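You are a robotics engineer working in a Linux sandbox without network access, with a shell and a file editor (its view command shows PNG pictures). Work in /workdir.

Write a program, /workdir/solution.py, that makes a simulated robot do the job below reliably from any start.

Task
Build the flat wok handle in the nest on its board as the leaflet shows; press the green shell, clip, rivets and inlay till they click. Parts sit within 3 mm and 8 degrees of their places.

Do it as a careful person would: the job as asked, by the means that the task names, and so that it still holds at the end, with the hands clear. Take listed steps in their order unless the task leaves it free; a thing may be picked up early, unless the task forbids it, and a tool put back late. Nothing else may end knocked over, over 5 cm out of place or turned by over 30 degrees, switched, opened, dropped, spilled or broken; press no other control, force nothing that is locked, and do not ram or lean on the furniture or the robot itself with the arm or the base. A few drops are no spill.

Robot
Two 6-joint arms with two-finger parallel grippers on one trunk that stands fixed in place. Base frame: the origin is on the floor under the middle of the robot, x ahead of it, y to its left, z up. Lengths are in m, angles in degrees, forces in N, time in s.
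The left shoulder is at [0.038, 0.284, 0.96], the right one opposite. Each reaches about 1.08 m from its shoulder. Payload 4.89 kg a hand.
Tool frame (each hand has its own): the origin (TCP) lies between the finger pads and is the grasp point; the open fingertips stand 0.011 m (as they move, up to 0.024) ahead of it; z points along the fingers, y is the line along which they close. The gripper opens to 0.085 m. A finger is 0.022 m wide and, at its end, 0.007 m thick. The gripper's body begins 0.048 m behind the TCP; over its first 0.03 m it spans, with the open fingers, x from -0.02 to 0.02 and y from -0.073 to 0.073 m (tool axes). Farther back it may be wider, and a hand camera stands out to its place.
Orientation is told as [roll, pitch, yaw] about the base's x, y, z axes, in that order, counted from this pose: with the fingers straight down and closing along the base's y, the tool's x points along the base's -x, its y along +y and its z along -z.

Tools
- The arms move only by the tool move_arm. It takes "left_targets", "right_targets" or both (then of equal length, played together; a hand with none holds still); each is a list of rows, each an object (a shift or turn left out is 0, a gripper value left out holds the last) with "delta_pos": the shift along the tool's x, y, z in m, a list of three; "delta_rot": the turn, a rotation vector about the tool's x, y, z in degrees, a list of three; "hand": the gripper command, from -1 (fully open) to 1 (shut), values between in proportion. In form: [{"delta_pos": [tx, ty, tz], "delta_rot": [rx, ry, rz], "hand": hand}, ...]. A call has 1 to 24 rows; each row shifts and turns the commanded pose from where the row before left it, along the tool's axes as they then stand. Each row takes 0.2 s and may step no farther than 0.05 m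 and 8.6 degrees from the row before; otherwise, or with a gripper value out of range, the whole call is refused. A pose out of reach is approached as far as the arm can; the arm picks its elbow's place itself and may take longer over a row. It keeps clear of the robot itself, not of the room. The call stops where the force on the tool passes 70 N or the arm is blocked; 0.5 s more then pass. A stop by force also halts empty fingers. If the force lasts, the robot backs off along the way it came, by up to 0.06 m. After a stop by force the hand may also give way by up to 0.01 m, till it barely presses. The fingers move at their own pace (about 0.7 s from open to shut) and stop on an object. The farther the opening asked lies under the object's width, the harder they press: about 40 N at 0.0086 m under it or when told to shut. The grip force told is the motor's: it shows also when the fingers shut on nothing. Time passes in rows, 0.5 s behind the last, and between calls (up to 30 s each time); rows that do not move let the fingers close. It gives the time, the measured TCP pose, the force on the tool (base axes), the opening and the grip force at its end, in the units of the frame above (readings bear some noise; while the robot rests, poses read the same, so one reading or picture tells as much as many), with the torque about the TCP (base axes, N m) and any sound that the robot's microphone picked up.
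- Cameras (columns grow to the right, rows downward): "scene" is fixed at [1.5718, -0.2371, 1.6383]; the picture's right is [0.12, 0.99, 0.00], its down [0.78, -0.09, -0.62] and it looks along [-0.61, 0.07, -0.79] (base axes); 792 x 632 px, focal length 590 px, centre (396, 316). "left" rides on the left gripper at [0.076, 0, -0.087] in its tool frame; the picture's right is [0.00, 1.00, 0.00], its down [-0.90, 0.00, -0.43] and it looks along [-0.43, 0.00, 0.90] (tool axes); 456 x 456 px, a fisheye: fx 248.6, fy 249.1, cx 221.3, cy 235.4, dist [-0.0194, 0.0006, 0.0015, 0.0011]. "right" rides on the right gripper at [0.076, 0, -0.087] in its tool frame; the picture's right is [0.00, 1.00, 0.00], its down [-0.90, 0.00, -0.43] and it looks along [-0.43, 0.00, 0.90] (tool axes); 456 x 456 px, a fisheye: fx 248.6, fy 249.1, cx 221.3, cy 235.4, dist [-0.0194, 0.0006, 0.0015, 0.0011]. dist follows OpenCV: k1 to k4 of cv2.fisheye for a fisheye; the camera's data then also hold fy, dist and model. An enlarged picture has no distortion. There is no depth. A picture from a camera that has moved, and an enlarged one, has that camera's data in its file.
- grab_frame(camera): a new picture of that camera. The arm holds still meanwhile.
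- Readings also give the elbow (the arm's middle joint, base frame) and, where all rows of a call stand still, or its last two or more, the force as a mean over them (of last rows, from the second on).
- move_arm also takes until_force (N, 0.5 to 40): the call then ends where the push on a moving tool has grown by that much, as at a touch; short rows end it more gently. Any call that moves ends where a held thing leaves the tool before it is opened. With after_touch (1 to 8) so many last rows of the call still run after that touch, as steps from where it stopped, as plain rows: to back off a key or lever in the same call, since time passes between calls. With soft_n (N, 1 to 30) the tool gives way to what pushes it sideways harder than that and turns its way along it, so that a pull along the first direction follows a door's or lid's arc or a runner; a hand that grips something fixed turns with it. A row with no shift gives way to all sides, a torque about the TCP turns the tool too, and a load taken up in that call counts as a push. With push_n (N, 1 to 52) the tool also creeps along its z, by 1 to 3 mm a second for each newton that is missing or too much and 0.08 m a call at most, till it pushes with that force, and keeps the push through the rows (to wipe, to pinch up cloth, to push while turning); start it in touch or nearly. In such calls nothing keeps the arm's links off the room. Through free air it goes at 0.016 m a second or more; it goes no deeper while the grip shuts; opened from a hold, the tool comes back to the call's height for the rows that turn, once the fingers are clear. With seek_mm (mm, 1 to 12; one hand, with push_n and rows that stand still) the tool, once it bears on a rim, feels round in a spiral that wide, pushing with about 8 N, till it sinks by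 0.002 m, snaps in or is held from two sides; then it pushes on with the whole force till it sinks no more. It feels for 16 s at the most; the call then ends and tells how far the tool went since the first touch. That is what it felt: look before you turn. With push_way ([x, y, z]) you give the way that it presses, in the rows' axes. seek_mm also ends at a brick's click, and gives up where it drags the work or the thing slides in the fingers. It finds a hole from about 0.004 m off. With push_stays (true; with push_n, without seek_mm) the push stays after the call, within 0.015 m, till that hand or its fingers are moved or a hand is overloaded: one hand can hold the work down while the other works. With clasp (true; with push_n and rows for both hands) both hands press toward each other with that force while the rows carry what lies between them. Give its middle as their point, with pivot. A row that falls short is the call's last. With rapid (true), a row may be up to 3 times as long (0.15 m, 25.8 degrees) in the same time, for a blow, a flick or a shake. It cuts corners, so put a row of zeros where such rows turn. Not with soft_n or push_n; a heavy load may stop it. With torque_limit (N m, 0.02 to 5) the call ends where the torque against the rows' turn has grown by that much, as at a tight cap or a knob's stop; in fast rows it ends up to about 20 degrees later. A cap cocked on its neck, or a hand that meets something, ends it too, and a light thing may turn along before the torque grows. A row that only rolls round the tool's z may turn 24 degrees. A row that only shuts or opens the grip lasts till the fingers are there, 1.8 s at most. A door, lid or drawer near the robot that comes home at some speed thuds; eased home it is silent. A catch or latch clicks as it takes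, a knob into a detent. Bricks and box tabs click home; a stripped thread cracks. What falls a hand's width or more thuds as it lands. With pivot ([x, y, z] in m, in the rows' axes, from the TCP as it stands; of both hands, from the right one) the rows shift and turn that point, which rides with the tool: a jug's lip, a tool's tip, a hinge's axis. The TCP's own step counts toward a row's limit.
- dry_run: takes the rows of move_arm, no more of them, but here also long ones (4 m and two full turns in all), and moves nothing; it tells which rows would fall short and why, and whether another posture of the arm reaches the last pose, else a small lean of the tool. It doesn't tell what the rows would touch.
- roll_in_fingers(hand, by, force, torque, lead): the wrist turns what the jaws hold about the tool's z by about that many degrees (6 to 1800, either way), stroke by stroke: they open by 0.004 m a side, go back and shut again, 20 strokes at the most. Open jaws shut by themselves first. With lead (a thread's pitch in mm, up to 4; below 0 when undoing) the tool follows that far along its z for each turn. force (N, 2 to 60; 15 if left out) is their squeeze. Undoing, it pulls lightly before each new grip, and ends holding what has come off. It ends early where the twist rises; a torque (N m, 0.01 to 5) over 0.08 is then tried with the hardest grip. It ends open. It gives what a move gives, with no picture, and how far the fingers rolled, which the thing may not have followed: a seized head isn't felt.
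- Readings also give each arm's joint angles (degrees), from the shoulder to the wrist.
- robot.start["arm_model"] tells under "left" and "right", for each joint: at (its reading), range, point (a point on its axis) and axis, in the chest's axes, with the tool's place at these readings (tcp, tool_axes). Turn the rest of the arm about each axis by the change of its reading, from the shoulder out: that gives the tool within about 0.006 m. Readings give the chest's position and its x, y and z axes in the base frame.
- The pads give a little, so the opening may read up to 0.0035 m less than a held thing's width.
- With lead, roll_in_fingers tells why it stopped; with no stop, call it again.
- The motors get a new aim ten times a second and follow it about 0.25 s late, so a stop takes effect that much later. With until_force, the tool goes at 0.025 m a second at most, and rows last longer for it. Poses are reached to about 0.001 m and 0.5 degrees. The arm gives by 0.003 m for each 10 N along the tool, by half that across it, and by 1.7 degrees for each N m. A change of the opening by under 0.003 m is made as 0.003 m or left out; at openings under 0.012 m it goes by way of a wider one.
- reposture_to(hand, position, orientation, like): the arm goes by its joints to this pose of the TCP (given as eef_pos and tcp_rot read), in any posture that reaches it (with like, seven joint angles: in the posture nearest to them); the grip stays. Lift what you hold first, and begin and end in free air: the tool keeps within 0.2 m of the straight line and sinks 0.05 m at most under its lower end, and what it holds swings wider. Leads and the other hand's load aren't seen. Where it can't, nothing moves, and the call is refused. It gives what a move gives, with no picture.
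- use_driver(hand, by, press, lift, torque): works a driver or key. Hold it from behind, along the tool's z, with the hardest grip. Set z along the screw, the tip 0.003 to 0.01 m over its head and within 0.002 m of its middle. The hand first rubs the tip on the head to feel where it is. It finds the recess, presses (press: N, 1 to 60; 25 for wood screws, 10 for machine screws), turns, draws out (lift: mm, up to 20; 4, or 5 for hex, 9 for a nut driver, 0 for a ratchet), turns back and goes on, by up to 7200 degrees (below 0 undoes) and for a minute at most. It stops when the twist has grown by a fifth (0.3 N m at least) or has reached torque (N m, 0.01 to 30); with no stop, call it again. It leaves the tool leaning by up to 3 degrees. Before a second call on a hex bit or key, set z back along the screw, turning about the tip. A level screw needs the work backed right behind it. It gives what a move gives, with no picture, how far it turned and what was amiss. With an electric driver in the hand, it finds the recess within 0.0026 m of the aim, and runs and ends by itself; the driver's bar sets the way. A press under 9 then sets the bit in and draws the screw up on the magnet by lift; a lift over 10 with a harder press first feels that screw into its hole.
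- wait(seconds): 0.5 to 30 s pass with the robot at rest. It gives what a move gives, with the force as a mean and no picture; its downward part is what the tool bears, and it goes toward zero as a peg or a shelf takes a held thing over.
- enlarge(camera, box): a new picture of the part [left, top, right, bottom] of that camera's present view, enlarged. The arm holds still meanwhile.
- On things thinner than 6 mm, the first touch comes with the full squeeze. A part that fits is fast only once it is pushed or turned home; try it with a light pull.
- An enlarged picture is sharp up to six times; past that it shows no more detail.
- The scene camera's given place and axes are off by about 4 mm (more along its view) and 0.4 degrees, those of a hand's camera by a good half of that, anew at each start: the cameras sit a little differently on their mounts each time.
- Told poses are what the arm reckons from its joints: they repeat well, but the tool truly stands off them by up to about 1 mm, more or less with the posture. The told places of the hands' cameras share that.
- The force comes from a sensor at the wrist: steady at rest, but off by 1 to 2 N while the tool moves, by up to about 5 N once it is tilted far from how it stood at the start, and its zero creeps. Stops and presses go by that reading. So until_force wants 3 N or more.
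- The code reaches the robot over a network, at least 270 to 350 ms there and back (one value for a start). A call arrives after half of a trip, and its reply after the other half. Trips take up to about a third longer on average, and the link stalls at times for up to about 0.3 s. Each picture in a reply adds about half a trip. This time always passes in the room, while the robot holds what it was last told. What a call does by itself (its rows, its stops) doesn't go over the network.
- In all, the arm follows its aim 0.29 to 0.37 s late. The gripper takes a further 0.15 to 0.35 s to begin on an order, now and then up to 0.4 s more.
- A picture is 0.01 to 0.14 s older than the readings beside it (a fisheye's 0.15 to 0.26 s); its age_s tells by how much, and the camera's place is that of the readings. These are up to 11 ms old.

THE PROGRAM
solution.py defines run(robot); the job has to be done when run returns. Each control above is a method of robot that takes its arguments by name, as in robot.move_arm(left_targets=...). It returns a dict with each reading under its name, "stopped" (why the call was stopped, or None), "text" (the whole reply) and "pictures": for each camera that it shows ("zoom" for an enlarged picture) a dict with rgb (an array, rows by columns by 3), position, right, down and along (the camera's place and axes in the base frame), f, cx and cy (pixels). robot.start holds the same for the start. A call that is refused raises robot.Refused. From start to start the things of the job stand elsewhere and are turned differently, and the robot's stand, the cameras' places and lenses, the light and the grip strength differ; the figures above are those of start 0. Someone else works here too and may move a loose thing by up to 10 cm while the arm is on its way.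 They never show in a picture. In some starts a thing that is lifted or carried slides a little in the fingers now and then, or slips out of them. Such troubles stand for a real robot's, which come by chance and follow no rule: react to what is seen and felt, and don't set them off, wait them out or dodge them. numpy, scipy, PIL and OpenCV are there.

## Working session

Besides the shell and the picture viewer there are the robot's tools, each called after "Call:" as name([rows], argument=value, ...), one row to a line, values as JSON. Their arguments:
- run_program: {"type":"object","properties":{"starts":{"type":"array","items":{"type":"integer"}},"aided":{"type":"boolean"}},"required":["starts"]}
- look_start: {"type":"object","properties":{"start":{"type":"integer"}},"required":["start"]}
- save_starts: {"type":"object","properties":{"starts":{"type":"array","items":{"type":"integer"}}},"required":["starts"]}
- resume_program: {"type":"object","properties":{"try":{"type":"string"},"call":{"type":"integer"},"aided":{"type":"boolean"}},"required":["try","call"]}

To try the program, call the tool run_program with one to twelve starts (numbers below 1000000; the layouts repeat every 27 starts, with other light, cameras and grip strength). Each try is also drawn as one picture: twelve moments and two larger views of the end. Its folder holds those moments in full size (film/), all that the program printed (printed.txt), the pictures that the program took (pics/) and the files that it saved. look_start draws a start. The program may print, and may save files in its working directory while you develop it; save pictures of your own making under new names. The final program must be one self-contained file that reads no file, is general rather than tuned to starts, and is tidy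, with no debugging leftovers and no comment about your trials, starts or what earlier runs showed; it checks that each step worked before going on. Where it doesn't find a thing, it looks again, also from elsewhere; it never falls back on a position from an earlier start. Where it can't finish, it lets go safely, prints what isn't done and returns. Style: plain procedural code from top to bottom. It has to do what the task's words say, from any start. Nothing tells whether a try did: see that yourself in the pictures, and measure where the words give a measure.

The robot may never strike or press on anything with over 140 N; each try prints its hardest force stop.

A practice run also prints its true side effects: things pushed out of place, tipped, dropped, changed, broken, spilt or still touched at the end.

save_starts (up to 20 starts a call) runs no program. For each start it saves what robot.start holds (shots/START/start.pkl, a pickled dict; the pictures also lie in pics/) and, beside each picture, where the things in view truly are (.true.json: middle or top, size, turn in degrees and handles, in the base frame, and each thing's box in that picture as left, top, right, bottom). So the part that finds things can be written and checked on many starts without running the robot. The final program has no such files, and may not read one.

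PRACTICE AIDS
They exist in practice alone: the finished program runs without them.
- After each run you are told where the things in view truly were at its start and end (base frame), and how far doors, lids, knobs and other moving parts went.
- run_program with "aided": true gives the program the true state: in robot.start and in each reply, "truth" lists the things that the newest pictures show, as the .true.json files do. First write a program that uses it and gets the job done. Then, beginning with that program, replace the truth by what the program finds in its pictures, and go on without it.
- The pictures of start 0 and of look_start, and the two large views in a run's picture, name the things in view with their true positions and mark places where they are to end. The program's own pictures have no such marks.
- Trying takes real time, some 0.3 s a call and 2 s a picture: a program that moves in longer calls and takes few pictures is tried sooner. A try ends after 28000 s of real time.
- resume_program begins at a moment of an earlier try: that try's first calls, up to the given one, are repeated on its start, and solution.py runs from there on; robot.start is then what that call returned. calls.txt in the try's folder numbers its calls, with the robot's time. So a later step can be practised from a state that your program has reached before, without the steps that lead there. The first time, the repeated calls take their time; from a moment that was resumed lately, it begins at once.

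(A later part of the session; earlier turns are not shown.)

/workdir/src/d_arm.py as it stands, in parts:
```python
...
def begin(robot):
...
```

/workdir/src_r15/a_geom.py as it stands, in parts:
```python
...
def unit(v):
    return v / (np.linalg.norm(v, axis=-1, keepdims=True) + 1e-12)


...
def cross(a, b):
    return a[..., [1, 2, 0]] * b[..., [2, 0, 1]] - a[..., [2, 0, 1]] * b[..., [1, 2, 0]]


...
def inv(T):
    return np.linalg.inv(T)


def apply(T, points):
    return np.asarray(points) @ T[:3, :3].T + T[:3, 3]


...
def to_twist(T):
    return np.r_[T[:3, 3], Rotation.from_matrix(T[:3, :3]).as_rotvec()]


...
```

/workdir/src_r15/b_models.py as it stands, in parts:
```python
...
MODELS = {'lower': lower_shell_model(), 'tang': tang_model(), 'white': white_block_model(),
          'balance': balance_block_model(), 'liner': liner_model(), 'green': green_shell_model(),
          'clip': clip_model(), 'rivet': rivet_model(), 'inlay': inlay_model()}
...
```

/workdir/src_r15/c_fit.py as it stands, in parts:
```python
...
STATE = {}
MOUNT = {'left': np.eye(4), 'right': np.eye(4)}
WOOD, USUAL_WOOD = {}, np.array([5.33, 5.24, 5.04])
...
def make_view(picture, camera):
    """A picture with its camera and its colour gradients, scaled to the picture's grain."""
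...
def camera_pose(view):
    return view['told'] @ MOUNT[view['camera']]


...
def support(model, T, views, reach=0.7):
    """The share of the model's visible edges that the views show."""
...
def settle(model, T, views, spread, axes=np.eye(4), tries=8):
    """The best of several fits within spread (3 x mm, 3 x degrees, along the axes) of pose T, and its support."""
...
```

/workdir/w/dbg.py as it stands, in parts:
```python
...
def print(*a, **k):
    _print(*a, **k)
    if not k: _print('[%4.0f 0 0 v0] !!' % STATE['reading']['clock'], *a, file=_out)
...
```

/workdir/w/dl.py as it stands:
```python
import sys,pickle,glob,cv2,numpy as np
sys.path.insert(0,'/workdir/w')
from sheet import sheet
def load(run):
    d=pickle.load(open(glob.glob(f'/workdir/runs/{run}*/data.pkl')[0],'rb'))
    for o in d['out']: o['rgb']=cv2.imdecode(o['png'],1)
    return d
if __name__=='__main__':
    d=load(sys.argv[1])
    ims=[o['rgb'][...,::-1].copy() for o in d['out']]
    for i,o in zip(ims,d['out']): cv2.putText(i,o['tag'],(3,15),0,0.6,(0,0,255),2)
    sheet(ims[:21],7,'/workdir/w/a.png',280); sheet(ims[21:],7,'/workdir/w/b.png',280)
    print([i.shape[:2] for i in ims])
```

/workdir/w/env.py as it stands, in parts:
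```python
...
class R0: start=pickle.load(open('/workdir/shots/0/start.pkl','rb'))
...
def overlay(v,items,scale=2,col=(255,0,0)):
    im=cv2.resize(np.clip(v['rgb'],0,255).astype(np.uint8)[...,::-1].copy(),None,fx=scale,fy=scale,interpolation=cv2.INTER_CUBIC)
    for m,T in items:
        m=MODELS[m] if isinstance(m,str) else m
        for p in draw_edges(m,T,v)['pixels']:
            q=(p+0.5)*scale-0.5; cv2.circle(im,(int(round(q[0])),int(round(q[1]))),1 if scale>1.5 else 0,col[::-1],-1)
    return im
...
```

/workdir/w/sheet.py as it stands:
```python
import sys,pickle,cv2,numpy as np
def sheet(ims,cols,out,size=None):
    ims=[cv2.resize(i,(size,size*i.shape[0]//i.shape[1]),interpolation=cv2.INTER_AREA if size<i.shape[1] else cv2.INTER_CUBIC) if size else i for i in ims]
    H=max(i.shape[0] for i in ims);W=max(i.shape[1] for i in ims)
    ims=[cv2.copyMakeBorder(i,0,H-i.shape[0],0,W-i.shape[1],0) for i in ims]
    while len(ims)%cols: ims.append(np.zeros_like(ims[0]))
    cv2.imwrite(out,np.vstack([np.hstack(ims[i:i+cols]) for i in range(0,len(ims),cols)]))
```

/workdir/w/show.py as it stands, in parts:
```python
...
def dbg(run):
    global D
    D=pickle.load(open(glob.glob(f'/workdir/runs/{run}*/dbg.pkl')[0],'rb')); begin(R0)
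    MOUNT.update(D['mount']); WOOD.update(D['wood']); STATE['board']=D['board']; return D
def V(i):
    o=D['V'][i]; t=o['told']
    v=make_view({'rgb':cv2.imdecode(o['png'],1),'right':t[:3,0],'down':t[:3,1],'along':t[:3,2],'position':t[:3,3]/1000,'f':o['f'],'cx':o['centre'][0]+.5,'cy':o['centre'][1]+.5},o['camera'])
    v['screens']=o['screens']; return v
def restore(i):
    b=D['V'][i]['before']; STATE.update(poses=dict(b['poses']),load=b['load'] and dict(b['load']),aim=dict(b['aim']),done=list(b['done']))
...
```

View /workdir/w/a.png

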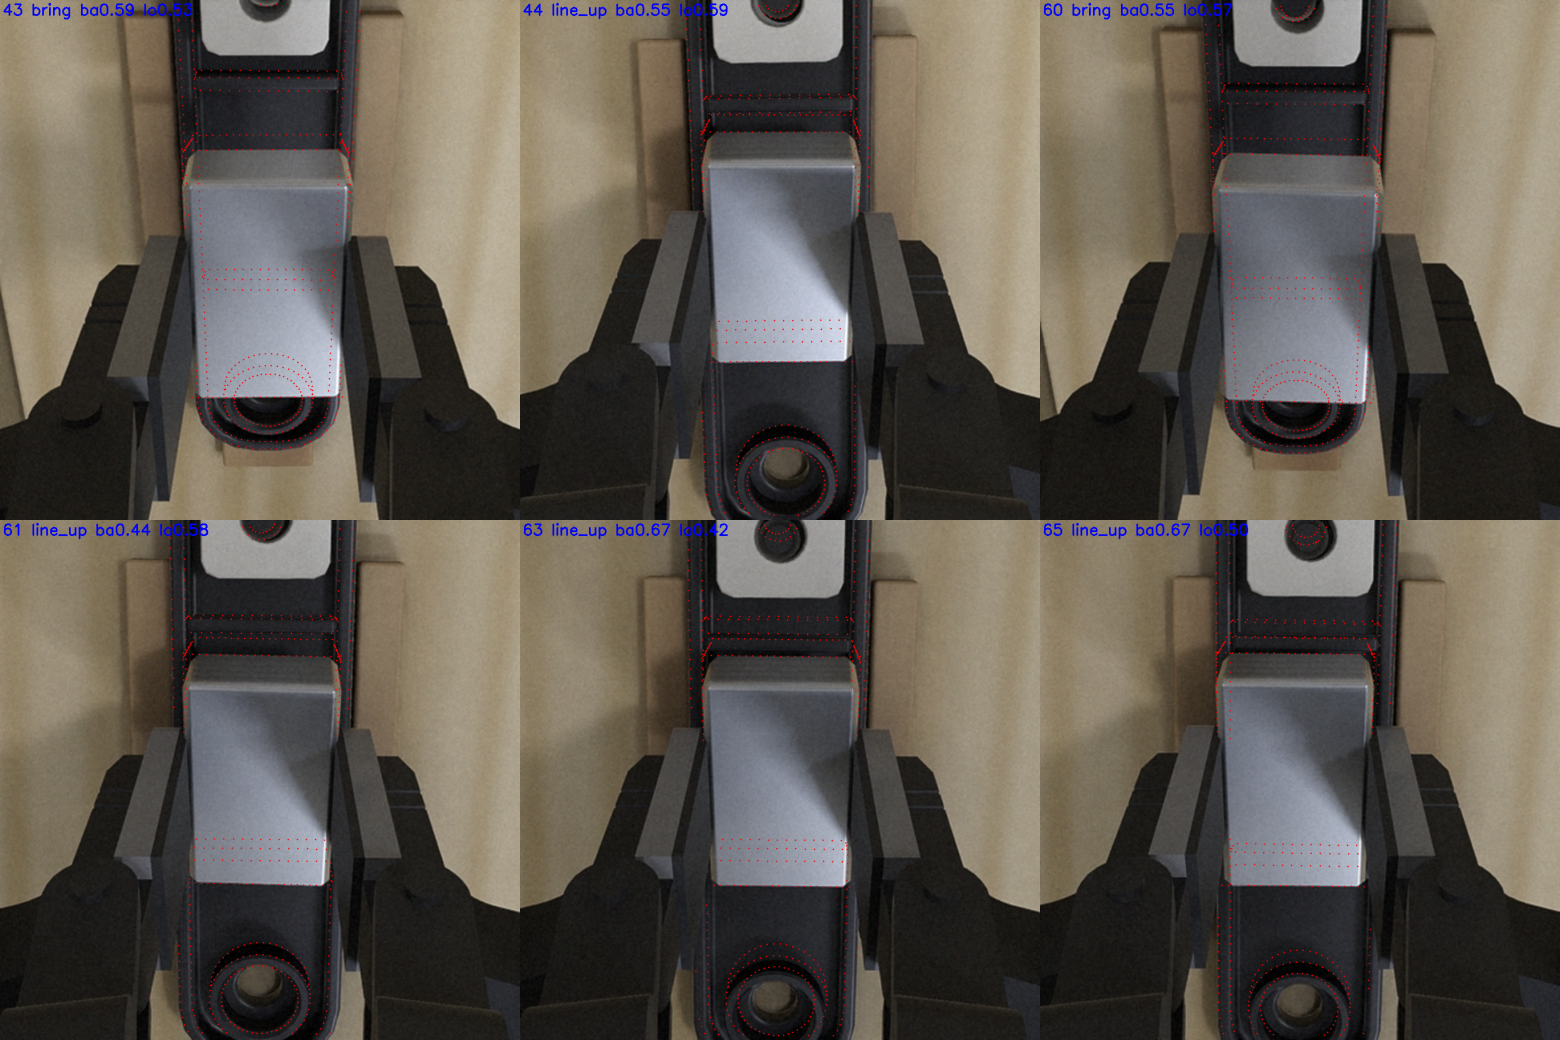

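```bash
cd /workdir; cat w/env.py; cat src/c_fit.py; grep -n "balance" src/b_models.py
```

```text
import os; os.environ['OMP_NUM_THREADS']='1'; os.environ['OPENBLAS_NUM_THREADS']='1'
import sys,glob,pickle,time
sys.path.insert(0,'/workdir/w')
from dl import load
from sheet import sheet
for _f in sorted(glob.glob('/workdir/src/[a-z]_*.py')): exec(compile(open(_f).read(),_f,'exec'))
cv2.setNumThreads(1)
np.set_printoptions(precision=2,suppress=True,linewidth=200)
RUNS=[r.split('/')[3] for r in sorted(glob.glob('/workdir/runs/0[01][089]_start*/data.pkl'))]
class R0: start=pickle.load(open('/workdir/shots/0/start.pkl','rb'))
def views(d,tag,hand=None):
    out=[]
    for o in d['out']:
        if o['tag'].startswith(tag) and hand in(None,o['hand']):
            v=make_view(dict(o['pic'],rgb=o['rgb']),o['hand']); v['screens']=o['screens']; v['o']=o; out.append(v)
    return out
def overlay(v,items,scale=2,col=(255,0,0)):
    im=cv2.resize(np.clip(v['rgb'],0,255).astype(np.uint8)[...,::-1].copy(),None,fx=scale,fy=scale,interpolation=cv2.INTER_CUBIC)
    for m,T in items:
        m=MODELS[m] if isinstance(m,str) else m
        for p in draw_edges(m,T,v)['pixels']:
            q=(p+0.5)*scale-0.5; cv2.circle(im,(int(round(q[0])),int(round(q[1]))),1 if scale>1.5 else 0,col[::-1],-1)
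    return im
def yaw(T): return np.degrees(np.arctan2(T[1,0],T[0,0]))


# ---------------------------------------------------------------- fitting models to the edges in pictures

STATE = {}
MOUNT = {'left': np.eye(4), 'right': np.eye(4)}
WOOD, USUAL_WOOD = {}, np.array([5.33, 5.24, 5.04])
CLEAR_EDGE = 200


def make_view(picture, camera):
    """A picture with its camera and its colour gradients, scaled to the picture's grain."""
    rgb = np.array(picture['rgb'], np.uint8)
    image = cv2.GaussianBlur(np.log(np.float32(rgb) + 30), (0, 0), 1.0)
    gx, gy = cv2.Scharr(image, -1, 1, 0) / 32, cv2.Scharr(image, -1, 0, 1) / 32
    level = max(0.012, 3.5 * float(np.median(np.sqrt((gx * gx + gy * gy).sum(2)))))
    told = frame(picture['right'], picture['down'], picture['along'], 1000 * np.array(picture['position']))
    told[:3, :3] = Rotation.from_matrix(told[:3, :3]).as_matrix()
    gx, gy = (np.int16(np.round(CLEAR_EDGE / level * g)) for g in (gx, gy))
    return {'rgb': rgb, 'gx': gx, 'gy': gy, 'camera': camera, 'told': told, 'f': picture['f'],
            'centre': np.array([picture['cx'], picture['cy']]) - 0.5, 'screens': [], 'likeness': {}, 'maps': {}}


def camera_pose(view):
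    return view['told'] @ MOUNT[view['camera']]


def project(view, points):
    q = apply(inv(camera_pose(view)), points)
    return q[..., :2] / np.maximum(q[..., 2:], 1) * view['f'] + view['centre']


def sample(image, pixels):
    pixels = pixels.astype(np.float32)
    return cv2.remap(image, pixels[..., 0], pixels[..., 1], cv2.INTER_LINEAR, borderMode=cv2.BORDER_CONSTANT)


def in_picture(view, pixels, margin=3):
    (height, width), x, y = view['rgb'].shape[:2], pixels[..., 0], pixels[..., 1]
    return (x > margin) & (y > margin) & (x < width - 1 - margin) & (y < height - 1 - margin)


def ramp(values, zero, one):
    return np.clip((values - zero) / (one - zero), 0, 1)


def likeness(view, colour):
    """How much each pixel looks like that colour (0 to 1), judged against the board's wood."""
    if colour not in view['likeness']:
        logs = np.log(cv2.GaussianBlur(np.float32(view['rgb']), (0, 0), 0.8) + 12) - WOOD.get(view['camera'], USUAL_WOOD)
        light, red, yellow = logs.mean(2), logs[..., 0] - logs[..., 1], logs[..., 1] - logs[..., 2]
        warm, untinted = red + yellow, ramp(red, -0.28, -0.2) * ramp(red, 0.3, 0.15)
        pale = ramp(warm, -0.05, -0.18) * untinted * ramp(light, -1, -0.6)
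        black = ramp(light + 2.5 * warm, -0.7, -1.1) * untinted * ramp(light, -0.2, -0.45)
        view['likeness'][colour] = {
            'pale': pale, 'black': black, 'neutral': np.maximum(pale, black),
            'green': np.maximum(ramp(red, -0.14, -0.3) * ramp(yellow, -0.2, -0.1), 0.7 * pale * ramp(light, -0.4, -0.1)),
            'red': ramp(red - yellow, 0.2, 0.6), 'brass': ramp(yellow, 0.15, 0.35)}[colour].astype(np.float32)
    return view['likeness'][colour]


def colour_fit(sort, inner, outer):
    """How well the likeness on the two sides of an edge suits its sort."""
    suits = np.where(sort == BORDER, inner * (1 - 0.65 * outer), np.where(sort == INSIDE, np.minimum(inner, outer), 1))
    return 0.1 + 0.9 * suits


def draw_edges(model, T, view, crop=True):
    """The model's visible edge samples at pose T: places in the model and the camera, pixels, normals and so on."""
    eye = camera_pose(view)
    M = inv(eye) @ T
    origin = inv(M)[:3, 3]
    key = tuple(np.round(np.r_[40 * unit(origin), 8 * np.log(np.linalg.norm(origin)), 4 * T[2, :3]]))
    if len(model['seen from']) > 1500:
        model['seen from'].clear()
    if key not in model['seen from']:
        model['seen from'][key] = visible_edges(model, origin, T[2, :3])
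    points, tangents, lengths, sorts = model['seen from'][key]
    q, t = apply(M, points), tangents @ M[:3, :3].T
    depth = np.maximum(q[:, 2:], 1)
    pixels = q[:, :2] / depth * view['f'] + view['centre']
    along = t[:, :2] - q[:, :2] / depth * t[:, 2:]
    keep = q[:, 2] > 20
    if crop:
        keep &= in_picture(view, pixels) & ~hidden(apply(T, points), eye[:3, 3], view['screens'])
    edges = {'points': points, 'seen': q, 'pixels': pixels, 'normals': unit(along)[:, ::-1] * [1, -1],
             'lengths': lengths * np.linalg.norm(along, axis=1), 'sorts': sorts}
    return {key: values[keep] for key, values in edges.items()}


def match_edges(view, colour, edges, reach, beside):
    """Offset along each normal to the likeliest edge within reach (pixels), and how clear that edge is (0 to 1)."""
    normals, steps = np.float32(edges['normals']), np.arange(-np.ceil(reach) - 1, np.ceil(reach) + 2, dtype=np.float32)
    line = np.float32(edges['pixels'])[:, None] + steps[:, None] * normals[:, None]
    nx, ny = normals[:, :1, None], normals[:, 1:, None]
    side = normals[:, None, ::-1] * np.float32([1, -1])
    gx, gy = (np.float32(sample(view[g], line - side) + sample(view[g], line + side)) / CLEAR_EDGE for g in ('gx', 'gy'))
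    across, along = (np.sqrt(np.einsum('ijk,ijk->ij', g, g)) / 2 for g in (gx * nx + gy * ny, gy * nx - gx * ny))
    left, here, right = across[:, :-2], across[:, 1:-1], across[:, 2:]
    strength = np.where((here > left) & (here >= right), np.maximum(here - 1.5 * along[:, 1:-1], 0), 0)
    suits = colour_fit(edges['sorts'][:, None], *(sample(likeness(view, colour), line[:, 1:-1] + k * normals[:, None])
                                                  for k in (-beside, beside)))
    best = np.argmax(np.minimum(strength, 12) ** 0.6 * suits * np.exp(-(steps[1:-1] / reach) ** 2), axis=1)
    pick = np.arange(len(best)), best
    fine = 0.5 * (left - right)[pick] / np.minimum((left - 2 * here + right)[pick], -1e-6)
    return steps[1:-1][best] + np.clip(fine, -0.5, 0.5), np.clip(strength[pick] - 0.4, 0, 1) * suits[pick]


def edge_equations(model, T, view, reach):
    """Misfits (mm), weights, the misfits' derivatives by the model's twist and by the camera's, and full weights."""
    edges = draw_edges(model, T, view)
    points, q, normals = edges['points'], edges['seen'], edges['normals']
    if len(points) < 4:
        return np.zeros(0), np.zeros(0), np.zeros((0, 6)), np.zeros((0, 6)), np.zeros(0)
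    scale = view['f'] / q[:, 2]
    reach = max(reach * scale.mean(), 1.8)
    offset, clear = match_edges(view, model['colour'], edges, reach, float(max(2, 0.7 * scale.mean())))
    normal = np.c_[normals, -dot(normals, q[:, :2]) / q[:, 2]]
    own = normal @ (inv(camera_pose(view)) @ T)[:3, :3]
    full = edges['lengths'] * np.where(edges['sorts'] == BORDER, 1, 0.5)
    weight = full * clear / (1 + (offset / (0.5 * reach)) ** 2)
    return offset / scale, weight, np.hstack([own, cross(points, own)]), -np.hstack([normal, cross(q, normal)]), full


def stiffness_of(T, spread, axes=np.eye(4)):
    """The stiffness that holds pose T within spread (3 x mm, 3 x degrees) along the given axes."""
    R = np.kron(np.eye(2), axes[:3, :3].T @ T[:3, :3])
    return R.T @ np.diag(1 / np.r_[spread[:3], np.radians(spread[3:])] ** 2) @ R


def fit(model, T, views, stiffness, reaches, anchor, slack):
    """The pose near T that lays the model's edges on those of the views, held to the anchor by the stiffness.

    Each camera may stand about slack mm off its reckoned place; the views are given back with their places mended.
    """
    offsets, mended = np.zeros((len(views), 2)), views
    for reach in reaches:
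        A = np.eye(6 + offsets.size) / slack ** 2
        A[:6, :6] = stiffness
        b = A @ np.r_[to_twist(inv(T) @ anchor), -offsets.ravel()]
        for i, view in enumerate(mended):
            misfit, weight, by_pose, by_camera, full = edge_equations(model, T, view, reach)
            weight *= 80 / max(full.sum(), 80) / reach
            J, at = np.c_[by_pose, by_camera[:, :2]], np.r_[:6, 6 + 2 * i, 7 + 2 * i]
            A[np.ix_(at, at)] += J.T * weight @ J
            b[at] += J.T * weight @ misfit
        step = np.linalg.solve(A + np.diag(np.r_[0.1, 0.1, 0.1, 3, 3, 3, np.zeros(offsets.size)]), b)
        T, offsets = T @ from_twist(step[:6]), offsets + step[6:].reshape(-1, 2)
        mended = [dict(view, told=view['told'] @ shift(*offset, 0)) for view, offset in zip(views, offsets)]
    return T, mended


def support(model, T, views, reach=0.7):
    """The share of the model's visible edges that the views show."""
    found = total = 0.0
    for view in views:
        _, weight, _, _, full = edge_equations(model, T, view, reach)
        found, total = found + weight.sum(), total + full.sum()
    return found / (total + 3)


def edge_maps(view, colour, cell):
    """Coarse maps of where the view has edges of each sort and of each of 16 directions, in cells of so many pixels."""
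    if (colour, cell) not in view['maps']:
        power = np.float32(view['gx']) ** 2 + np.float32(view['gy']) ** 2
        gx, gy = (np.take_along_axis(view[g], power.argmax(2)[..., None], 2)[..., 0] for g in ('gx', 'gy'))
        y, x = np.nonzero(cv2.Canny(gx, gy, 0.25 * CLEAR_EDGE, 0.55 * CLEAR_EDGE, L2gradient=True))
        clear = np.clip(np.sqrt(power[y, x].sum(1)) / CLEAR_EDGE - 0.4, 0, 1)
        normals, angle = unit(np.float32(np.c_[gx[y, x], gy[y, x]])), np.arctan2(gy[y, x], gx[y, x]) * 8 / np.pi
        sides = [likeness(view, colour)[tuple(np.clip(np.round(np.c_[x, y] + k * normals).astype(int), 0,
                                                      np.array(gx.shape[::-1]) - 1).T[::-1])] for k in (-2, 2)]
        maps = np.zeros((3, 16, gx.shape[0] // cell + 1, gx.shape[1] // cell + 1), np.uint8)
        for sort, flip, k in np.ndindex(3, 2, 3):
            way = np.round(angle).astype(int) + k - 1
            value = clear * np.clip(1.7 - np.abs(way - angle), 0, 1) * colour_fit(sort, sides[flip], sides[1 - flip])
            np.maximum.at(maps[sort], ((way + 8 * flip) % 16, y // cell, x // cell), np.uint8(255 * value))
        flat = maps.reshape(-1, maps.shape[-1])
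        near, far = (cv2.dilate(flat, np.ones((n, n), np.uint8)) for n in (3, 5))
        view['maps'][colour, cell] = cv2.addWeighted(cv2.addWeighted(flat, 0.35, near, 0.45, 0), 1, far, 0.2, 0).reshape(maps.shape)
    return view['maps'][colour, cell]


def sweep(model, T, view, offsets, grain, count=60):
    """How much of the model's edges the view shows to about grain mm, and of how much, for T shifted by each offset."""
    edges = draw_edges(model, T, view, crop=np.abs(offsets).max() < 15)
    if len(edges['lengths']) < 4:
        return np.zeros((2, len(offsets)))
    weights = np.cumsum(edges['lengths'] * np.where(edges['sorts'] == BORDER, 1, 0.5))
    picks = np.searchsorted(weights, (np.arange(count) + 0.5) / count * weights[-1])
    cell = min((2, 3, 5, 8), key=lambda size: abs(size - grain * view['f'] / edges['seen'][picks, 2].mean()))
    maps = edge_maps(view, model['colour'], cell)
    height, width = maps.shape[2:]
    lens = np.c_[np.diag([view['f'], view['f'], cell])[:, :2], np.r_[view['centre'] + 0.5, cell]] / cell
    x, y, z = np.float32(lens @ edges['seen'][picks].T)[..., None] + np.float32(lens @ (offsets @ camera_pose(view)[:3, :3]).T)[:, None]
    x, y = np.int32(x / z), np.int32(y / z)
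    inside = (x > 0) & (y > 0) & (x < width - 1) & (y < height - 1)
    way = np.round(np.arctan2(*edges['normals'][picks].T[::-1]) * 8 / np.pi).astype(int) % 16
    found = maps.take((np.int32((16 * edges['sorts'][picks] + way) * height)[:, None] + y) * width + x, mode='clip') * inside
    return np.array([found.sum(0, np.int32) / 255, 0.15 * count + 0.85 * inside.sum(0, np.int32)]) * weights[-1] / count


def best_of(fits):
    return max(fits, key=lambda result: result[1], default=(None, 0))


def settle(model, T, views, spread, axes=np.eye(4), tries=8):
    """The best of several fits within spread (3 x mm, 3 x degrees, along the axes) of pose T, and its support."""
    random, spread = np.random.default_rng(0), np.array(spread, float)
    stiffness, grain = stiffness_of(T, spread, axes), np.clip(spread[:3].max() / 4, 0.8, 2)
    starts = []
    for i in range(tries):
        turned = from_twist(np.r_[0, 0, 0, axes[:3, :3] @ np.radians(spread[3:] * random.uniform(-1, 1, 3) * (i > 0))]) @ T
        turned[:3, 3] = T[:3, 3]
        offsets = spread[:3] * random.uniform(-1, 1, (300, 3)) @ axes[:3, :3].T
        found, total = sum(sweep(model, turned, view, offsets, grain) for view in views)
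        scores = found / (total + 3)
        starts.append((scores.max(), shift(*offsets[np.argmax(scores)]) @ turned))
    starts = [T] + [pose for _, pose in sorted(starts, key=lambda start: -start[0])[:2]]
    slack = 0.5 if len(views) > 1 else 0.01
    fits = [fit(model, pose, views, stiffness, (2, 1.5, 1), T, slack) for pose in starts]
    pose = max(fits, key=lambda result: support(model, *result, 1))[0]
    pose, mended = fit(model, pose, views, stiffness, (1.2, 1, 0.6, 0.6, 0.5), T, slack)
    return pose, support(model, pose, mended)
43:def balance_block_model():
69:          'balance': balance_block_model(), 'liner': liner_model(), 'green': green_shell_model(),
```

```bash
cd /workdir; sed -n 1,75p src/b_models.py; cat > w/t20.py <<'E'
exec(open('/workdir/w/show.py').read().split("if __name__")[0])
dbg('018_start223')
ims=[]
for i in (43,60):
    restore(i); L=STATE['load']; v=V(i); tool=STATE['aim'][L['hand']]
    fs=[f for f in D['V'][i]['fits'] if f[0]=='balance']
    for k,T,s in [('g',tool@L['gripped'],0)]+fs:
        print(i,s,to_twist(inv(tool@L['gripped'])@T)*[1,1,1,57.3,57.3,57.3])
        im=overlay(v,[('balance',T)],3); h,w=im.shape[:2]; ims.append(im[h//5:h*9//10,w//6:w*5//6].copy())
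sheet(ims,3,'/workdir/w/a.png',520)
E
python w/t20.py
```

```text
# ---------------------------------------------------------------- the parts, the board and what stands round it

STRIPE_PITCH = 4.9


def lower_shell_model():
    outer, inner = rounded(-82.6, 82.6, 17.6, 0, 14.6, 4), rounded(-82.6, 79.85, 14.85, 0, 11.85, 4)
    solids = [(prism(outer, 0, 4.1), 0), (lathe(66.1, 0, [(11.15, 4.1), (11.15, 8.5)]), 0)]
    solids += [(box(-82.6, 68, s * 14.85, s * 17.6, 0, 8.55), 0.4) for s in (1, -1)]
    solids += [(prism([*outer[i:i + 2], *inner[i:i + 2]], 0, 8.55), 0.4) for i in range(5, 14)]
    solids += [(lathe(x, 0, [(3.9, 4.1), (3.9, 11.9), (2.6, 14.45)]), 0) for x in (-63.8, -37.8)]
    solids += [(box(x - 1.5, x + 1.5, -14.85, 14.85, 4.1, 8.5), 0.4) for x in (-17.1, 31.55)]
    nest = [box(-30, 50, s * 19, s * 27.5, 0, 5) for s in (1, -1)] + [box(83.6, 93, -12, 12, 0, 4.5)]
    nest += [box(-91.6, -83.4, s * 4, s * 16, 0, 3.5) for s in (1, -1)]
    return make_model('neutral', solids, [(circle(66.1, 0, 8.5, 8.5), Z)], 2, nest)


def green_shell_model():
    solids = [(prism(rounded(-83, 83, 18, 1, 15, 4), 12, 14.4), 0.3), (prism(rounded(68, 83, 18, 0, 15, 4), 0, 12), 0.3)]
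    solids += [(box(-83, 68, s * 15, s * 18, 0, 12), 0.3) for s in (1, -1)]
    solids += [(box(-23.8, 49.8, s * 12.3, s * 13.8, 14.4, 15.6), 0) for s in (1, -1)]
    solids += [(box(13 + s * 35.3, 13 + s * 36.8, -12.3, 12.3, 14.4, 15.6), 0) for s in (1, -1)]
    holes = [circle(-64.05, 0, 14.4, 3.65), circle(-38.05, 0, 14.4, 3.65), circle(66.1, 0, 14.4, 8.35)]
    return make_model('green', solids, [(line, Z) for line in holes], 2)


def tang_model():
    flange = np.array([[x, s * y, z] for x in (-36.5, -34.45) for s in (1, -1)
                       for y, z in ((11, 0), (23.45, 13.1), (23.45, 27))])
    lines = [(circle(x, 0, z, 4.68), n) for x in (-0.5, 25.5) for z, n in ((2.8, Z), (0, -Z))]
    lines += [(circle(z, y, x, 2.5, 12)[:, ::-1], n) for x, n in ((-36.5, -X), (-34.45, X))
              for y, z in ((17, 20.1), (-17, 20.1), (0, 8.1))]
    return make_model('pale', [(prism(rounded(-34.45, 36.5, 11, 0, 4.1, 2), 0, 2.8), 0), (flange, 0)], lines, 1.3)


def white_block_model():
    holes = [(circle(x, 0, s * 5.85, 4.68), s * Z) for x in (13, -13) for s in (1, -1)]
    return make_model('pale', [(prism(rounded(-24, 24, 11.5, 3.05, 3.05, 2), -5.85, 5.85), 0.3)], holes, 1.2)


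def balance_block_model():
    return make_model('pale', [(box(-22, 22, -13.5, 13.5, -7, 7), 1.8)], [], 1.2)


def liner_model():
    tube = lathe(0, 0, [(7.2, -9.6), (7.65, -9.1), (7.65, 8.55), (6.75, 9.6)])
    return make_model('brass', [(tube, 0)], [(circle(0, 0, s * 9.6, 5.4), s * Z) for s in (1, -1)], 1)


def clip_model():
    legs = [(box(-5, 5, s * 18.45, s * 20.4, -10.9, 9.1), 0.5) for s in (1, -1)]
    return make_model('pale', [(box(-5, 5, -20.4, 20.4, 9.1, 10.9), 0.5)] + legs, [], 1)


def rivet_model():
    head = lathe(0, 0, [(6, 0), (6, 5.85), (5.75, 6.4), (5.1, 6.65)])
    return make_model('black', [(head, 0), (lathe(0, 0, [(3.35, 0), (3.35, -6.4), (2.1, -8.05)]), 0)], [], 0.8)


def inlay_model():
    stripes = [(np.array([[x - 3.75, -8.55, 3], [x - 2, -8.55, 3], [x + 3.75, 8.55, 3], [x + 2, 8.55, 3]]), Z)
               for x in STRIPE_PITCH * np.arange(-6, 7)]
    return make_model('red', [(box(-35, 35, -12, 12, -3, 3), 0.8)], stripes, 2)


MODELS = {'lower': lower_shell_model(), 'tang': tang_model(), 'white': white_block_model(),
          'balance': balance_block_model(), 'liner': liner_model(), 'green': green_shell_model(),
          'clip': clip_model(), 'rivet': rivet_model(), 'inlay': inlay_model()}

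# The board's frame: origin in the middle of its top, x from the handle's neck to its eye, z up.
NEST = shift(125, -45, 0)
BOARD_HALF, BOARD_THICKNESS = np.array([250, 110]), 9
GROUND = [box(-250, 250, -110, 110, -9, 0), box(-520, 800, -146, 800, -60, -9), box(-214, -136, -78, -62, 0, 9),
43 0 [ 0.  0.  0. -0. -0.  0.]
43 0.5075366273223877 [-0.29 -0.01  0.05 -0.04 -1.12  0.01]
43 0.5912559743709815 [ -3.06  -0.27   0.4   -0.01 -14.95   0.36]
60 0 [ 0. -0.  0. -0. -0. -0.]
60 0.436782917531849 [-0.02  0.12  0.09  0.05 -0.51 -0.08]
60 0.5476508279386284 [ -3.21  -0.18   0.75   0.25 -14.65  -0.34]
```

View /workdir/w/a.png

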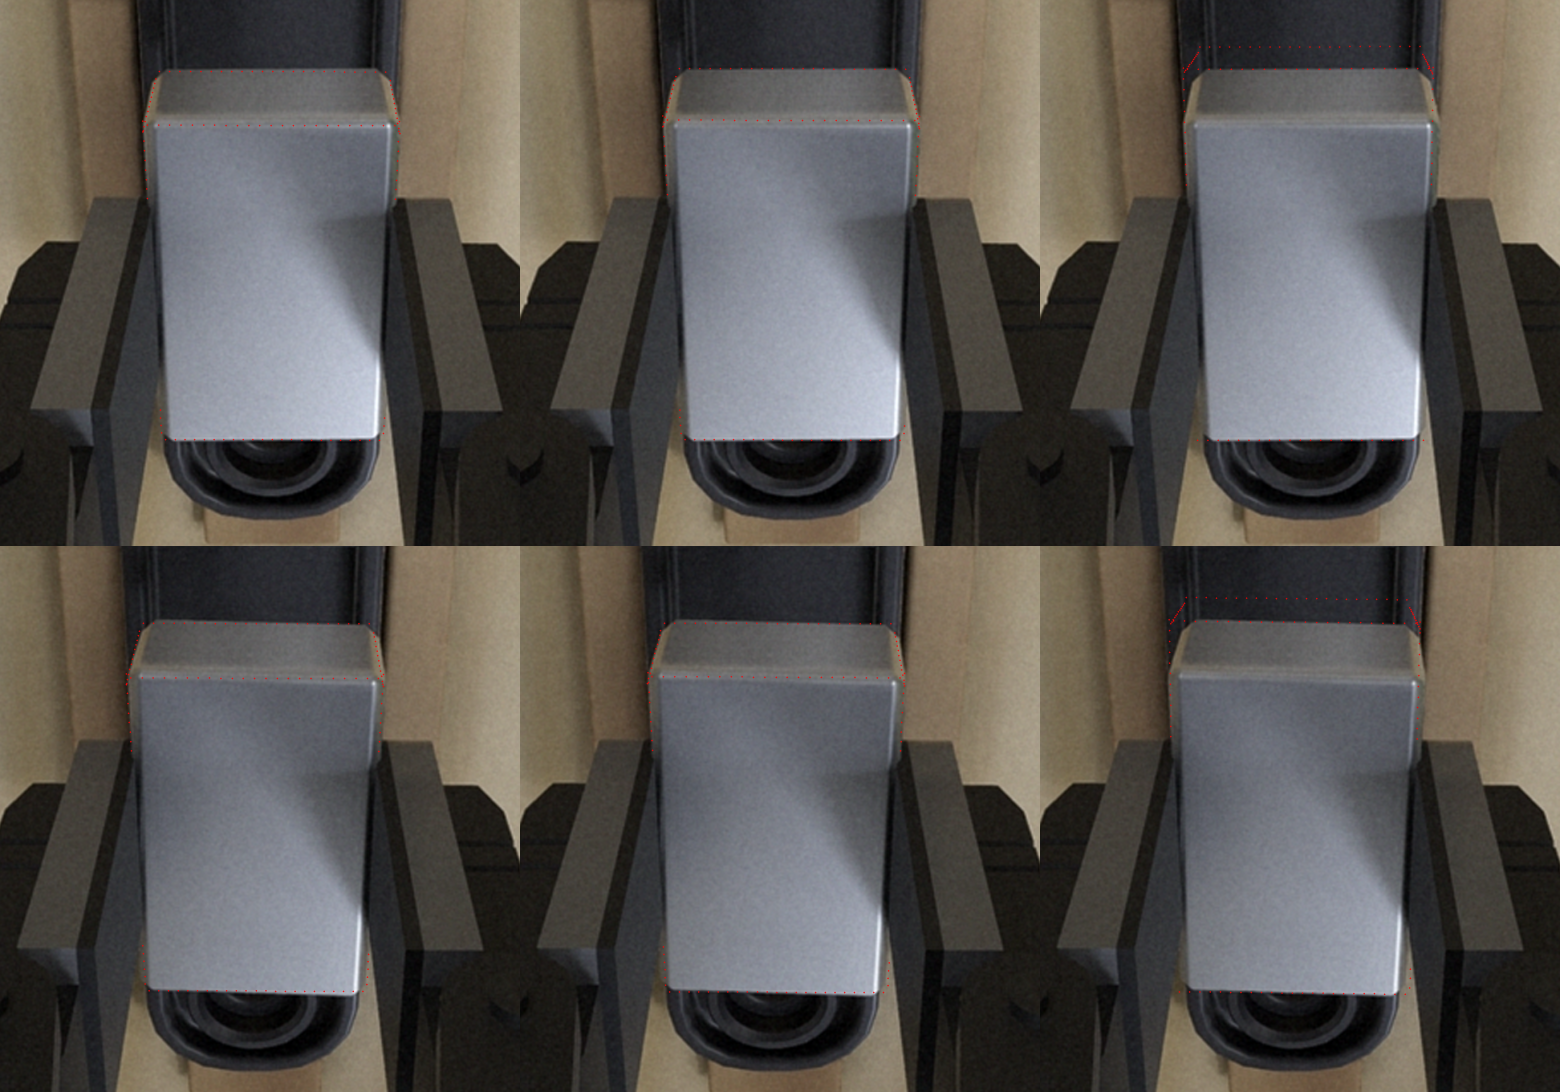

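```bash
cd /workdir; for f in runs/01[3-8]*/log.txt; do awk -v r=$(basename $(dirname $f)) '/\] plan /{n=$0; sub(/.*\] plan /,"",n); split(n,p," "); k=p[1]} /SLID/{s=$0; sub(/^\[ *[0-9]+ +[0-9]+ +[0-9]+ /,"",s); print r,k,s}' $f; done | sed 's/-0\.0/0/g' | cut -c1-130; ls runs/*/dbg.pkl | wc -l; du -sh runs; df -h /workdir | tail -1; nproc
```

```text
015_start56 white v34]   load (7.1 8.0) moved (1.1 0.0 -1.6) (0.0 -0.1 -0.1) SLID
015_start57 clip v64]   load (6.9 8.0) moved (0.4 0 1.2) (0.2 0.2 -0.3) SLID
015_start58 balance v41]   load (7.2 8.5) moved (1.4 0 -1.1) (0.1 4.2 -0.2) SLID
015_start58 liner v48]   load (6.4 7.2) moved (0.6 0 -1.7) (0 -0.6 0.0) SLID
015_start58 rivet v83]   load (4.0 5.6) moved (0.6 0.2 -2.1) (0.0 -5.8 0.1) SLID
015_start58 rivet v97]   load (3.6 4.3) moved (0.0 0.0 -2.0) (0 -9.6 -0.1) SLID
015_start58 rivet v106]   load (3.9 4.6) moved (-0.5 0 -2.5) (0 1.3 0) SLID
015_start58 rivet v107]   load (2.8 3.7) moved (0.2 0 -1.4) (0 -11.0 -0.1) SLID
015_start58 rivet v128]   load (5.5 6.5) moved (0.1 -0.1 -1.7) (0 -4.1 0) SLID
015_start59 clip v75]   load (4.5 6.6) moved (0.4 0.0 4.5) (0 2.4 0.1) SLID
015_start59 rivet v105]   load (4.5 6.9) moved (0.2 0 -3.5) (0 -5.1 0) SLID
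015_start63 balance v41]   load (6.2 7.3) moved (-0.5 -0.5 1.8) (-0.5 -4.9 0.4) SLID
015_start63 clip v73]   load (5.7 6.5) moved (-0.7 0.1 -1.6) (-0.1 -9.7 0.1) SLID
015_start63 rivet v100]   load (4.0 4.7) moved (0.9 -0.1 -1.8) (0 -8.7 0) SLID
015_start65 balance v41]   load (5.2 6.7) moved (0.5 -0.1 -1.8) (-0.4 -0.2 0.4) SLID
015_start67 balance v41]   load (6.6 7.4) moved (-0.5 -0.3 1.0) (-0.1 -3.3 0.2) SLID
015_start67 rivet v88]   load (5.5 6.5) moved (1.0 0.0 -2.3) (0 -0.3 0) SLID
015_start67 rivet v105]   load (5.7 6.6) moved (1.2 0.1 -2.2) (0.0 -0.6 0.0) SLID
015_start74 rivet v81]   load (4.6 5.9) moved (1.5 -0.2 -2.8) (0 0.0 0) SLID
015_start74 rivet v112]   load (5.9 7.1) moved (1.4 0 -2.4) (0 -0.1 0) SLID
016_start102 white v36]   load (7.3 8.2) moved (0.8 -0.1 1.8) (0.0 0.1 -0.2) SLID
016_start99 rivet v106]   load (5.2 6.3) moved (-1.1 0 -2.9) (0.0 -0.4 0.0) SLID
016_start99 rivet v110]   load (4.3 5.6) moved (0.5 0.1 -3.6) (0.0 -0.1 0.1) SLID
017_start105 balance v47]   load (6.6 7.3) moved (-0.8 -0.3 0.5) (-0.3 -4.8 0.6) SLID
017_start110 green v70]   load (4.6 5.6) moved (0.3 0 2.8) (-0.2 -1.1 -0.1) SLID
017_start201 balance v44]   load (5.9 6.9) moved (1.0 0 1.6) (0.1 -1.8 0.1) SLID
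017_start202 white v35]   load (6.3 7.9) moved (0.8 0.0 3.1) (0 0.1 0) SLID
017_start202 green v71]   load (6.1 6.8) moved (0.8 0.0 1.5) (0.1 -0.4 -0.1) SLID
018_start216 rivet v134]   load (4.4 6.0) moved (0.1 0.0 -3.4) (0.0 -0.4 -0.1) SLID
018_start220 liner v54]   load (3.2 6.4) moved (0.6 0.2 6.5) (-0.6 -1.0 0.0) SLID
018_start220 rivet v100]   load (0.8 5.1) moved (-2.5 0.0 -3.3) (0 -0.1 0) SLID
018_start222 clip v96]   load (6.4 7.3) moved (-0.5 0.0 -0.7) (0.0 -4.9 0.0) SLID
018_start223 balance v44]   load (5.1 5.9) moved (3.1 -0.3 -0.4) (0.0 -15.0 -0.4) SLID
018_start223 balance v61]   load (4.4 5.5) moved (3.2 -0.2 -0.8) (-0.2 -14.7 0.3) SLID
018_start223 balance v69]   load (4.2 5.9) moved (-3.8 0.0 3.6) (0.1 -10.8 -0.1) SLID
018_start223 clip v133]   load (5.7 7.2) moved (0.0 0.0 2.2) (-0.3 2.0 0.0) SLID
018_start223 clip v137]   load (2.9 6.6) moved (0.7 0 4.2) (0.1 -2.1 0) SLID
45
4.2G	runs
/dev/vda        252G  5.7G   76G   8% /
2
```

```bash
cd /workdir; sed -n 150,200p src/a_geom.py; cat > w/t21.py <<'E'
exec(open('/workdir/w/show.py').read().split("if __name__")[0])
out=[]
for run in sorted(glob.glob('/workdir/runs/01[5-8]*/dbg.pkl')):
    run=run.split('/')[3]; D=pickle.load(open(f'/workdir/runs/{run}/dbg.pkl','rb'))
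    first=None
    for i,o in enumerate(D['V']):
        if o['by']=='pick_up': first=None
        if o['by'] in('bring','line_up') and o['before']['load']:
            L=o['before']['load']
            if first is None: first=L['gripped']
            out.append(dict(run=run,i=i,o={k:o[k] for k in('png','camera','told','f','centre','screens','by')},mount=D['mount'],wood=D['wood'],kind=L['kind'],tool=o['before']['aim'][L['hand']],gripped=L['gripped'],first=first))
pickle.dump(out,open('/workdir/w/loads.pkl','wb')); print(len(out))
E
python w/t21.py; ls -la w/loads.pkl
```

```text
            t = start / (start - end[:, None] + np.float32(1e-6))
            out[near] |= np.where(start[~front] > 0, t[~front], 0).max(0, initial=0) < t[front].min(0, initial=1)
    return out


BORDER, INSIDE, ANY = 0, 1, 2


def visible_edges(model, eye, up):
    """The model's edge samples that show from the eye (model frame): points, directions, lengths and sorts.

    A BORDER has the part's colour on one side only, which its direction tells; INSIDE has it on both sides.
    Pale parts take on the colour of the wood wherever they do not face up.
    """
    e = model['edges']
    ray = unit(eye - e[:, :3])
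    front1, front2 = dot(ray, e[:, 6:9]), dot(ray, e[:, 9:12])
    outline = (front1 * front2 < 0) & (e[:, 15] > 0)
    keep = outline | ((front1 > 0.03) & (front2 > 0.03) & (e[:, 14] > 0))
    e, ray, outline, first = e[keep], ray[keep], outline[keep], front1[keep] > 0
    n1, n2 = e[:, 6:9], e[:, 9:12]
    middle, across = unit(n1 + n2), unit(cross(ray, e[:, 3:6]))
    side = np.sign(dot(across, middle))
    points = e[:, :3] + e[:, 12:13] * np.where(outline[:, None], side[:, None] * across, middle)
    corner = e[:, :3] + e[:, 12:13] * (n1 + n2) / (1 + dot(n1, n2))[:, None]
    seen = ~hidden(corner, eye, model['planes'])
    border = outline & ~hidden(corner + 0.6 * side[:, None] * across - 200 * ray, eye, model['own planes'])
    sort = np.where(border, BORDER, INSIDE)
    if model['colour'] == 'pale':
        up1, up2 = n1 @ up > 0.75, n2 @ up > 0.75
        sort = np.where(np.where(outline, border & np.where(first, up1, up2), up1 != up2), BORDER, ANY)
        side = np.where(outline, side, np.sign(dot(across, n2 - n1)) * np.where(up1, 1, -1))
    sort[e[:, 15] == 0] = ANY
    tangents = np.where(side[:, None] < 0, -e[:, 3:6], e[:, 3:6])
    return points[seen], tangents[seen], e[seen, 13], sort[seen]
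802
-rw-r--r-- 1 agent agent 220839112 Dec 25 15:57 w/loads.pkl
```

```bash
cd /workdir; cat > w/t22.py <<'E'
exec(open('/workdir/w/env.py').read())
from multiprocessing import Pool
begin(R0)
S=pickle.load(open('/workdir/w/loads.pkl','rb'))
def mkview(s):
    o=s['o']; t=o['told']; MOUNT.update(s['mount']); WOOD.update(s['wood'])
    v=make_view({'rgb':cv2.imdecode(o['png'],1),'right':t[:3,0],'down':t[:3,1],'along':t[:3,2],'position':t[:3,3]/1000,'f':o['f'],'cx':o['centre'][0]+.5,'cy':o['centre'][1]+.5},o['camera'])
    v['screens']=o['screens']; return v
_cf=colour_fit
def blind(model,T,v):
    global colour_fit
    colour_fit=lambda s,a,b: np.ones(np.broadcast(s,a).shape)
    r=support(model,T,[v]); colour_fit=_cf; return r
def one(n):
    s=S[n]; v=mkview(s); model=MODELS[s['kind']]; tool=s['tool']; g=tool@s['first']; tilt=.5 if s['kind']=='rivet' else 3
    R=[]
    for spread,tries in (((2,.3,.4,.5,tilt,.5),8),((2.5,.5,6,1,min(tilt,1.5),1),6),((2.5,.5,6,1,4*tilt,1),14)):
        T,sc=settle(model,g,[v],spread,tool,tries)
        b,a=(apply(p,model['vertices']) for p in (g,T))
        sight=np.linalg.norm(cross(a-b,unit(b-camera_pose(v)[:3,3])),axis=1).max()
        P=inv(tool)@T
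        R.append(np.r_[sc,blind(model,T,v),sight,(P-s['first'])[[0,2],3],np.degrees(to_twist(P@inv(s['first']))[4])])
    return np.array(R)
if __name__=='__main__':
    with Pool(2) as p: R=p.map(one,range(len(S)),10)
    pickle.dump(R,open('/workdir/w/loads_r.pkl','wb'))
    for s,r in zip(S,R):
        if any(r[k,0]>r[0,0]+.05 and r[k,2]>1.5 for k in (1,2)):
            print(s['run'][:3],s['run'][9:],s['i'],s['kind'][:3],s['o']['by'][0],'%.2f %.2f'%tuple(r[0,:2]),*['| %+.2f %+.2f s%.1f (%.1f %.1f) %.0f'%(*(r[k,:2]-r[0,:2]),*r[k,2:]) for k in (1,2)])
E
time python w/t22.py
```

```text
015 58 105 riv b 0.39 0.59 | +0.08 +0.11 s2.0 (-0.3 -2.8) 0 | +0.08 +0.11 s2.0 (-0.3 -2.8) 0
015 59 74 cli b 0.45 0.56 | +0.18 +0.13 s3.4 (0.5 4.5) 1 | +0.22 +0.16 s3.5 (0.3 4.5) 2
015 59 104 riv b 0.45 0.53 | +0.17 +0.19 s1.9 (0.7 -3.9) -0 | +0.17 +0.19 s1.9 (0.7 -3.9) -0
015 63 40 bal l 0.62 0.65 | -0.02 -0.02 s1.6 (1.4 -0.8) -2 | +0.11 +0.11 s1.8 (-0.5 1.8) -5
015 63 41 bal l 0.50 0.62 | +0.05 +0.06 s0.6 (0.8 -0.8) 1 | +0.07 +0.10 s1.9 (-0.2 1.4) -5
015 63 72 cli l 0.57 0.64 | +0.01 +0.02 s0.8 (-0.3 -0.6) -0 | +0.07 +0.06 s3.5 (-0.5 -1.8) -10
016 102 35 whi b 0.73 0.81 | +0.09 +0.10 s1.8 (0.8 1.8) 0 | +0.09 +0.10 s1.8 (0.8 1.8) 0
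016 102 36 whi l 0.75 0.83 | +0.08 +0.08 s1.8 (0.8 1.7) 0 | +0.08 +0.08 s1.8 (0.8 1.6) 0
016 93 71 gre l 0.34 0.35 | -0.04 -0.05 s2.1 (-0.2 1.0) 1 | +0.06 +0.06 s4.9 (-0.5 0.4) 4
016 99 105 riv b 0.52 0.65 | +0.11 +0.12 s2.7 (-1.1 -2.9) -0 | +0.12 +0.14 s2.7 (-1.1 -2.9) -0
016 99 109 riv b 0.43 0.55 | +0.13 +0.21 s1.9 (0.5 -3.6) -0 | +0.13 +0.21 s1.9 (0.5 -3.6) -0
016 99 110 riv l 0.43 0.55 | +0.07 +0.14 s1.9 (0.4 -3.4) -0 | +0.07 +0.14 s1.9 (0.4 -3.4) -0
017 105 44 bal b 0.56 0.71 | +0.04 +0.03 s1.3 (0.3 -1.4) -1 | +0.06 +0.06 s1.6 (-0.4 -0.4) -2
017 105 45 bal l 0.62 0.69 | -0.09 -0.12 s1.3 (0.6 -1.4) -2 | +0.06 +0.06 s2.0 (-0.7 0.4) -5
017 105 46 bal l 0.66 0.69 | -0.05 -0.06 s1.3 (0.8 -1.6) -2 | +0.08 +0.08 s2.0 (-0.8 0.5) -5
017 105 47 bal l 0.57 0.67 | -0.06 -0.14 s1.2 (0.4 -1.4) -2 | +0.06 +0.08 s2.0 (-0.7 0.4) -5
017 107 109 riv b 0.41 0.52 | +0.05 +0.16 s1.5 (0.4 -2.8) -0 | +0.05 +0.17 s1.5 (0.4 -2.9) -0
017 110 46 bal l 0.68 0.68 | +0.04 +0.04 s3.2 (2.2 1.6) -2 | +0.07 +0.06 s3.4 (1.0 3.2) -3
017 110 47 bal l 0.68 0.69 | +0.05 +0.04 s3.1 (2.2 1.6) -2 | +0.07 +0.06 s3.3 (1.1 3.1) -3
017 110 69 gre l 0.46 0.50 | +0.08 +0.13 s1.5 (0.2 2.2) -1 | +0.08 +0.12 s1.7 (0.2 2.4) -1
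017 110 70 gre l 0.45 0.49 | +0.09 +0.14 s1.5 (0.2 2.2) -1 | +0.08 +0.12 s1.3 (0.0 1.8) -0
017 201 43 bal b 0.59 0.75 | +0.08 +0.06 s2.0 (1.2 1.3) -1 | +0.10 +0.10 s2.1 (1.0 1.6) -2
017 201 44 bal l 0.65 0.70 | -0.01 -0.03 s2.6 (1.6 1.2) -2 | +0.06 +0.06 s2.9 (0.3 3.0) -4
017 201 88 riv b 0.44 0.59 | +0.06 +0.10 s2.0 (0.0 -3.2) 0 | +0.06 +0.10 s2.0 (-0.0 -3.2) 0
017 202 34 whi b 0.63 0.72 | +0.16 +0.18 s2.7 (0.8 3.1) 0 | +0.16 +0.18 s2.7 (0.8 3.1) 0
017 202 35 whi l 0.63 0.73 | +0.17 +0.18 s2.7 (0.8 3.0) 0 | +0.17 +0.18 s2.7 (0.9 2.9) 0
017 202 70 gre l 0.61 0.62 | +0.07 +0.07 s1.6 (0.8 1.5) -0 | +0.07 +0.07 s1.6 (0.8 1.5) -0
018 216 116 cli l 0.71 0.76 | +0.02 +0.01 s1.0 (-0.4 -0.8) -1 | +0.05 +0.06 s1.5 (-0.6 -1.1) -2
018 216 133 riv b 0.44 0.54 | +0.16 +0.22 s2.1 (0.2 -3.4) -0 | +0.16 +0.22 s2.1 (0.1 -3.4) -0
018 220 53 lin b 0.32 0.36 | +0.30 +0.39 s4.7 (0.6 6.5) -0 | +0.32 +0.41 s4.7 (0.6 6.5) -1
018 220 54 lin l 0.28 0.35 | +0.33 +0.42 s4.8 (0.3 7.0) -0 | +0.33 +0.42 s4.7 (0.3 7.0) -1
018 220 99 riv b 0.08 0.17 | +0.43 +0.45 s4.0 (-2.5 -3.3) -0 | +0.43 +0.45 s4.0 (-2.5 -3.3) -0
018 222 95 cli l 0.64 0.73 | -0.02 -0.02 s0.5 (0.7 -1.2) -1 | +0.09 +0.12 s1.8 (-0.5 -0.7) -5
018 222 96 cli l 0.58 0.65 | -0.03 -0.02 s0.5 (0.0 -0.4) -1 | +0.10 +0.13 s1.9 (-0.5 -0.7) -5
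018 223 43 bal b 0.51 0.54 | +0.01 +0.01 s0.3 (0.7 -0.7) -0 | +0.08 +0.08 s6.3 (3.1 -0.4) -15
018 223 45 bal l 0.55 0.65 | +0.07 +0.10 s0.2 (0.7 -1.1) 0 | +0.16 +0.13 s6.1 (4.2 -2.1) -13
018 223 50 bal l 0.54 0.66 | +0.07 +0.09 s0.4 (0.8 -1.4) -0 | +0.05 +0.08 s1.6 (-0.2 0.7) -5
018 223 52 bal l 0.55 0.70 | +0.08 +0.10 s0.6 (0.8 -1.6) -0 | +0.13 -0.01 s6.1 (3.2 -1.3) -16
018 223 60 bal b 0.44 0.47 | +0.06 +0.08 s0.4 (0.6 -1.0) 0 | +0.11 +0.09 s6.2 (3.2 -0.7) -15
018 223 65 bal l 0.51 0.66 | +0.11 +0.12 s0.9 (1.0 -2.1) -1 | +0.10 +0.10 s2.0 (-0.1 0.1) -6
018 223 69 bal l 0.51 0.68 | +0.11 +0.11 s1.1 (1.0 -2.3) -1 | +0.21 +0.05 s6.0 (4.1 -2.8) -15
018 223 132 cli b 0.57 0.65 | +0.11 +0.09 s1.4 (-0.1 2.1) 1 | +0.14 +0.13 s1.9 (0.0 2.2) 2
018 223 136 cli b 0.29 0.32 | +0.36 +0.40 s3.6 (0.9 4.3) -1 | +0.37 +0.42 s3.7 (0.7 4.2) -2
018 223 137 cli l 0.46 0.56 | +0.20 +0.20 s3.6 (1.2 3.8) -1 | +0.21 +0.23 s3.7 (1.2 3.7) -2
018 224 90 lin l 0.37 0.52 | +0.03 +0.06 s1.2 (-3.0 2.6) 0 | +0.07 +0.08 s1.8 (-1.8 0.9) 4
real	2m13.986s
user	4m13.380s
sys	0m8.786s
```

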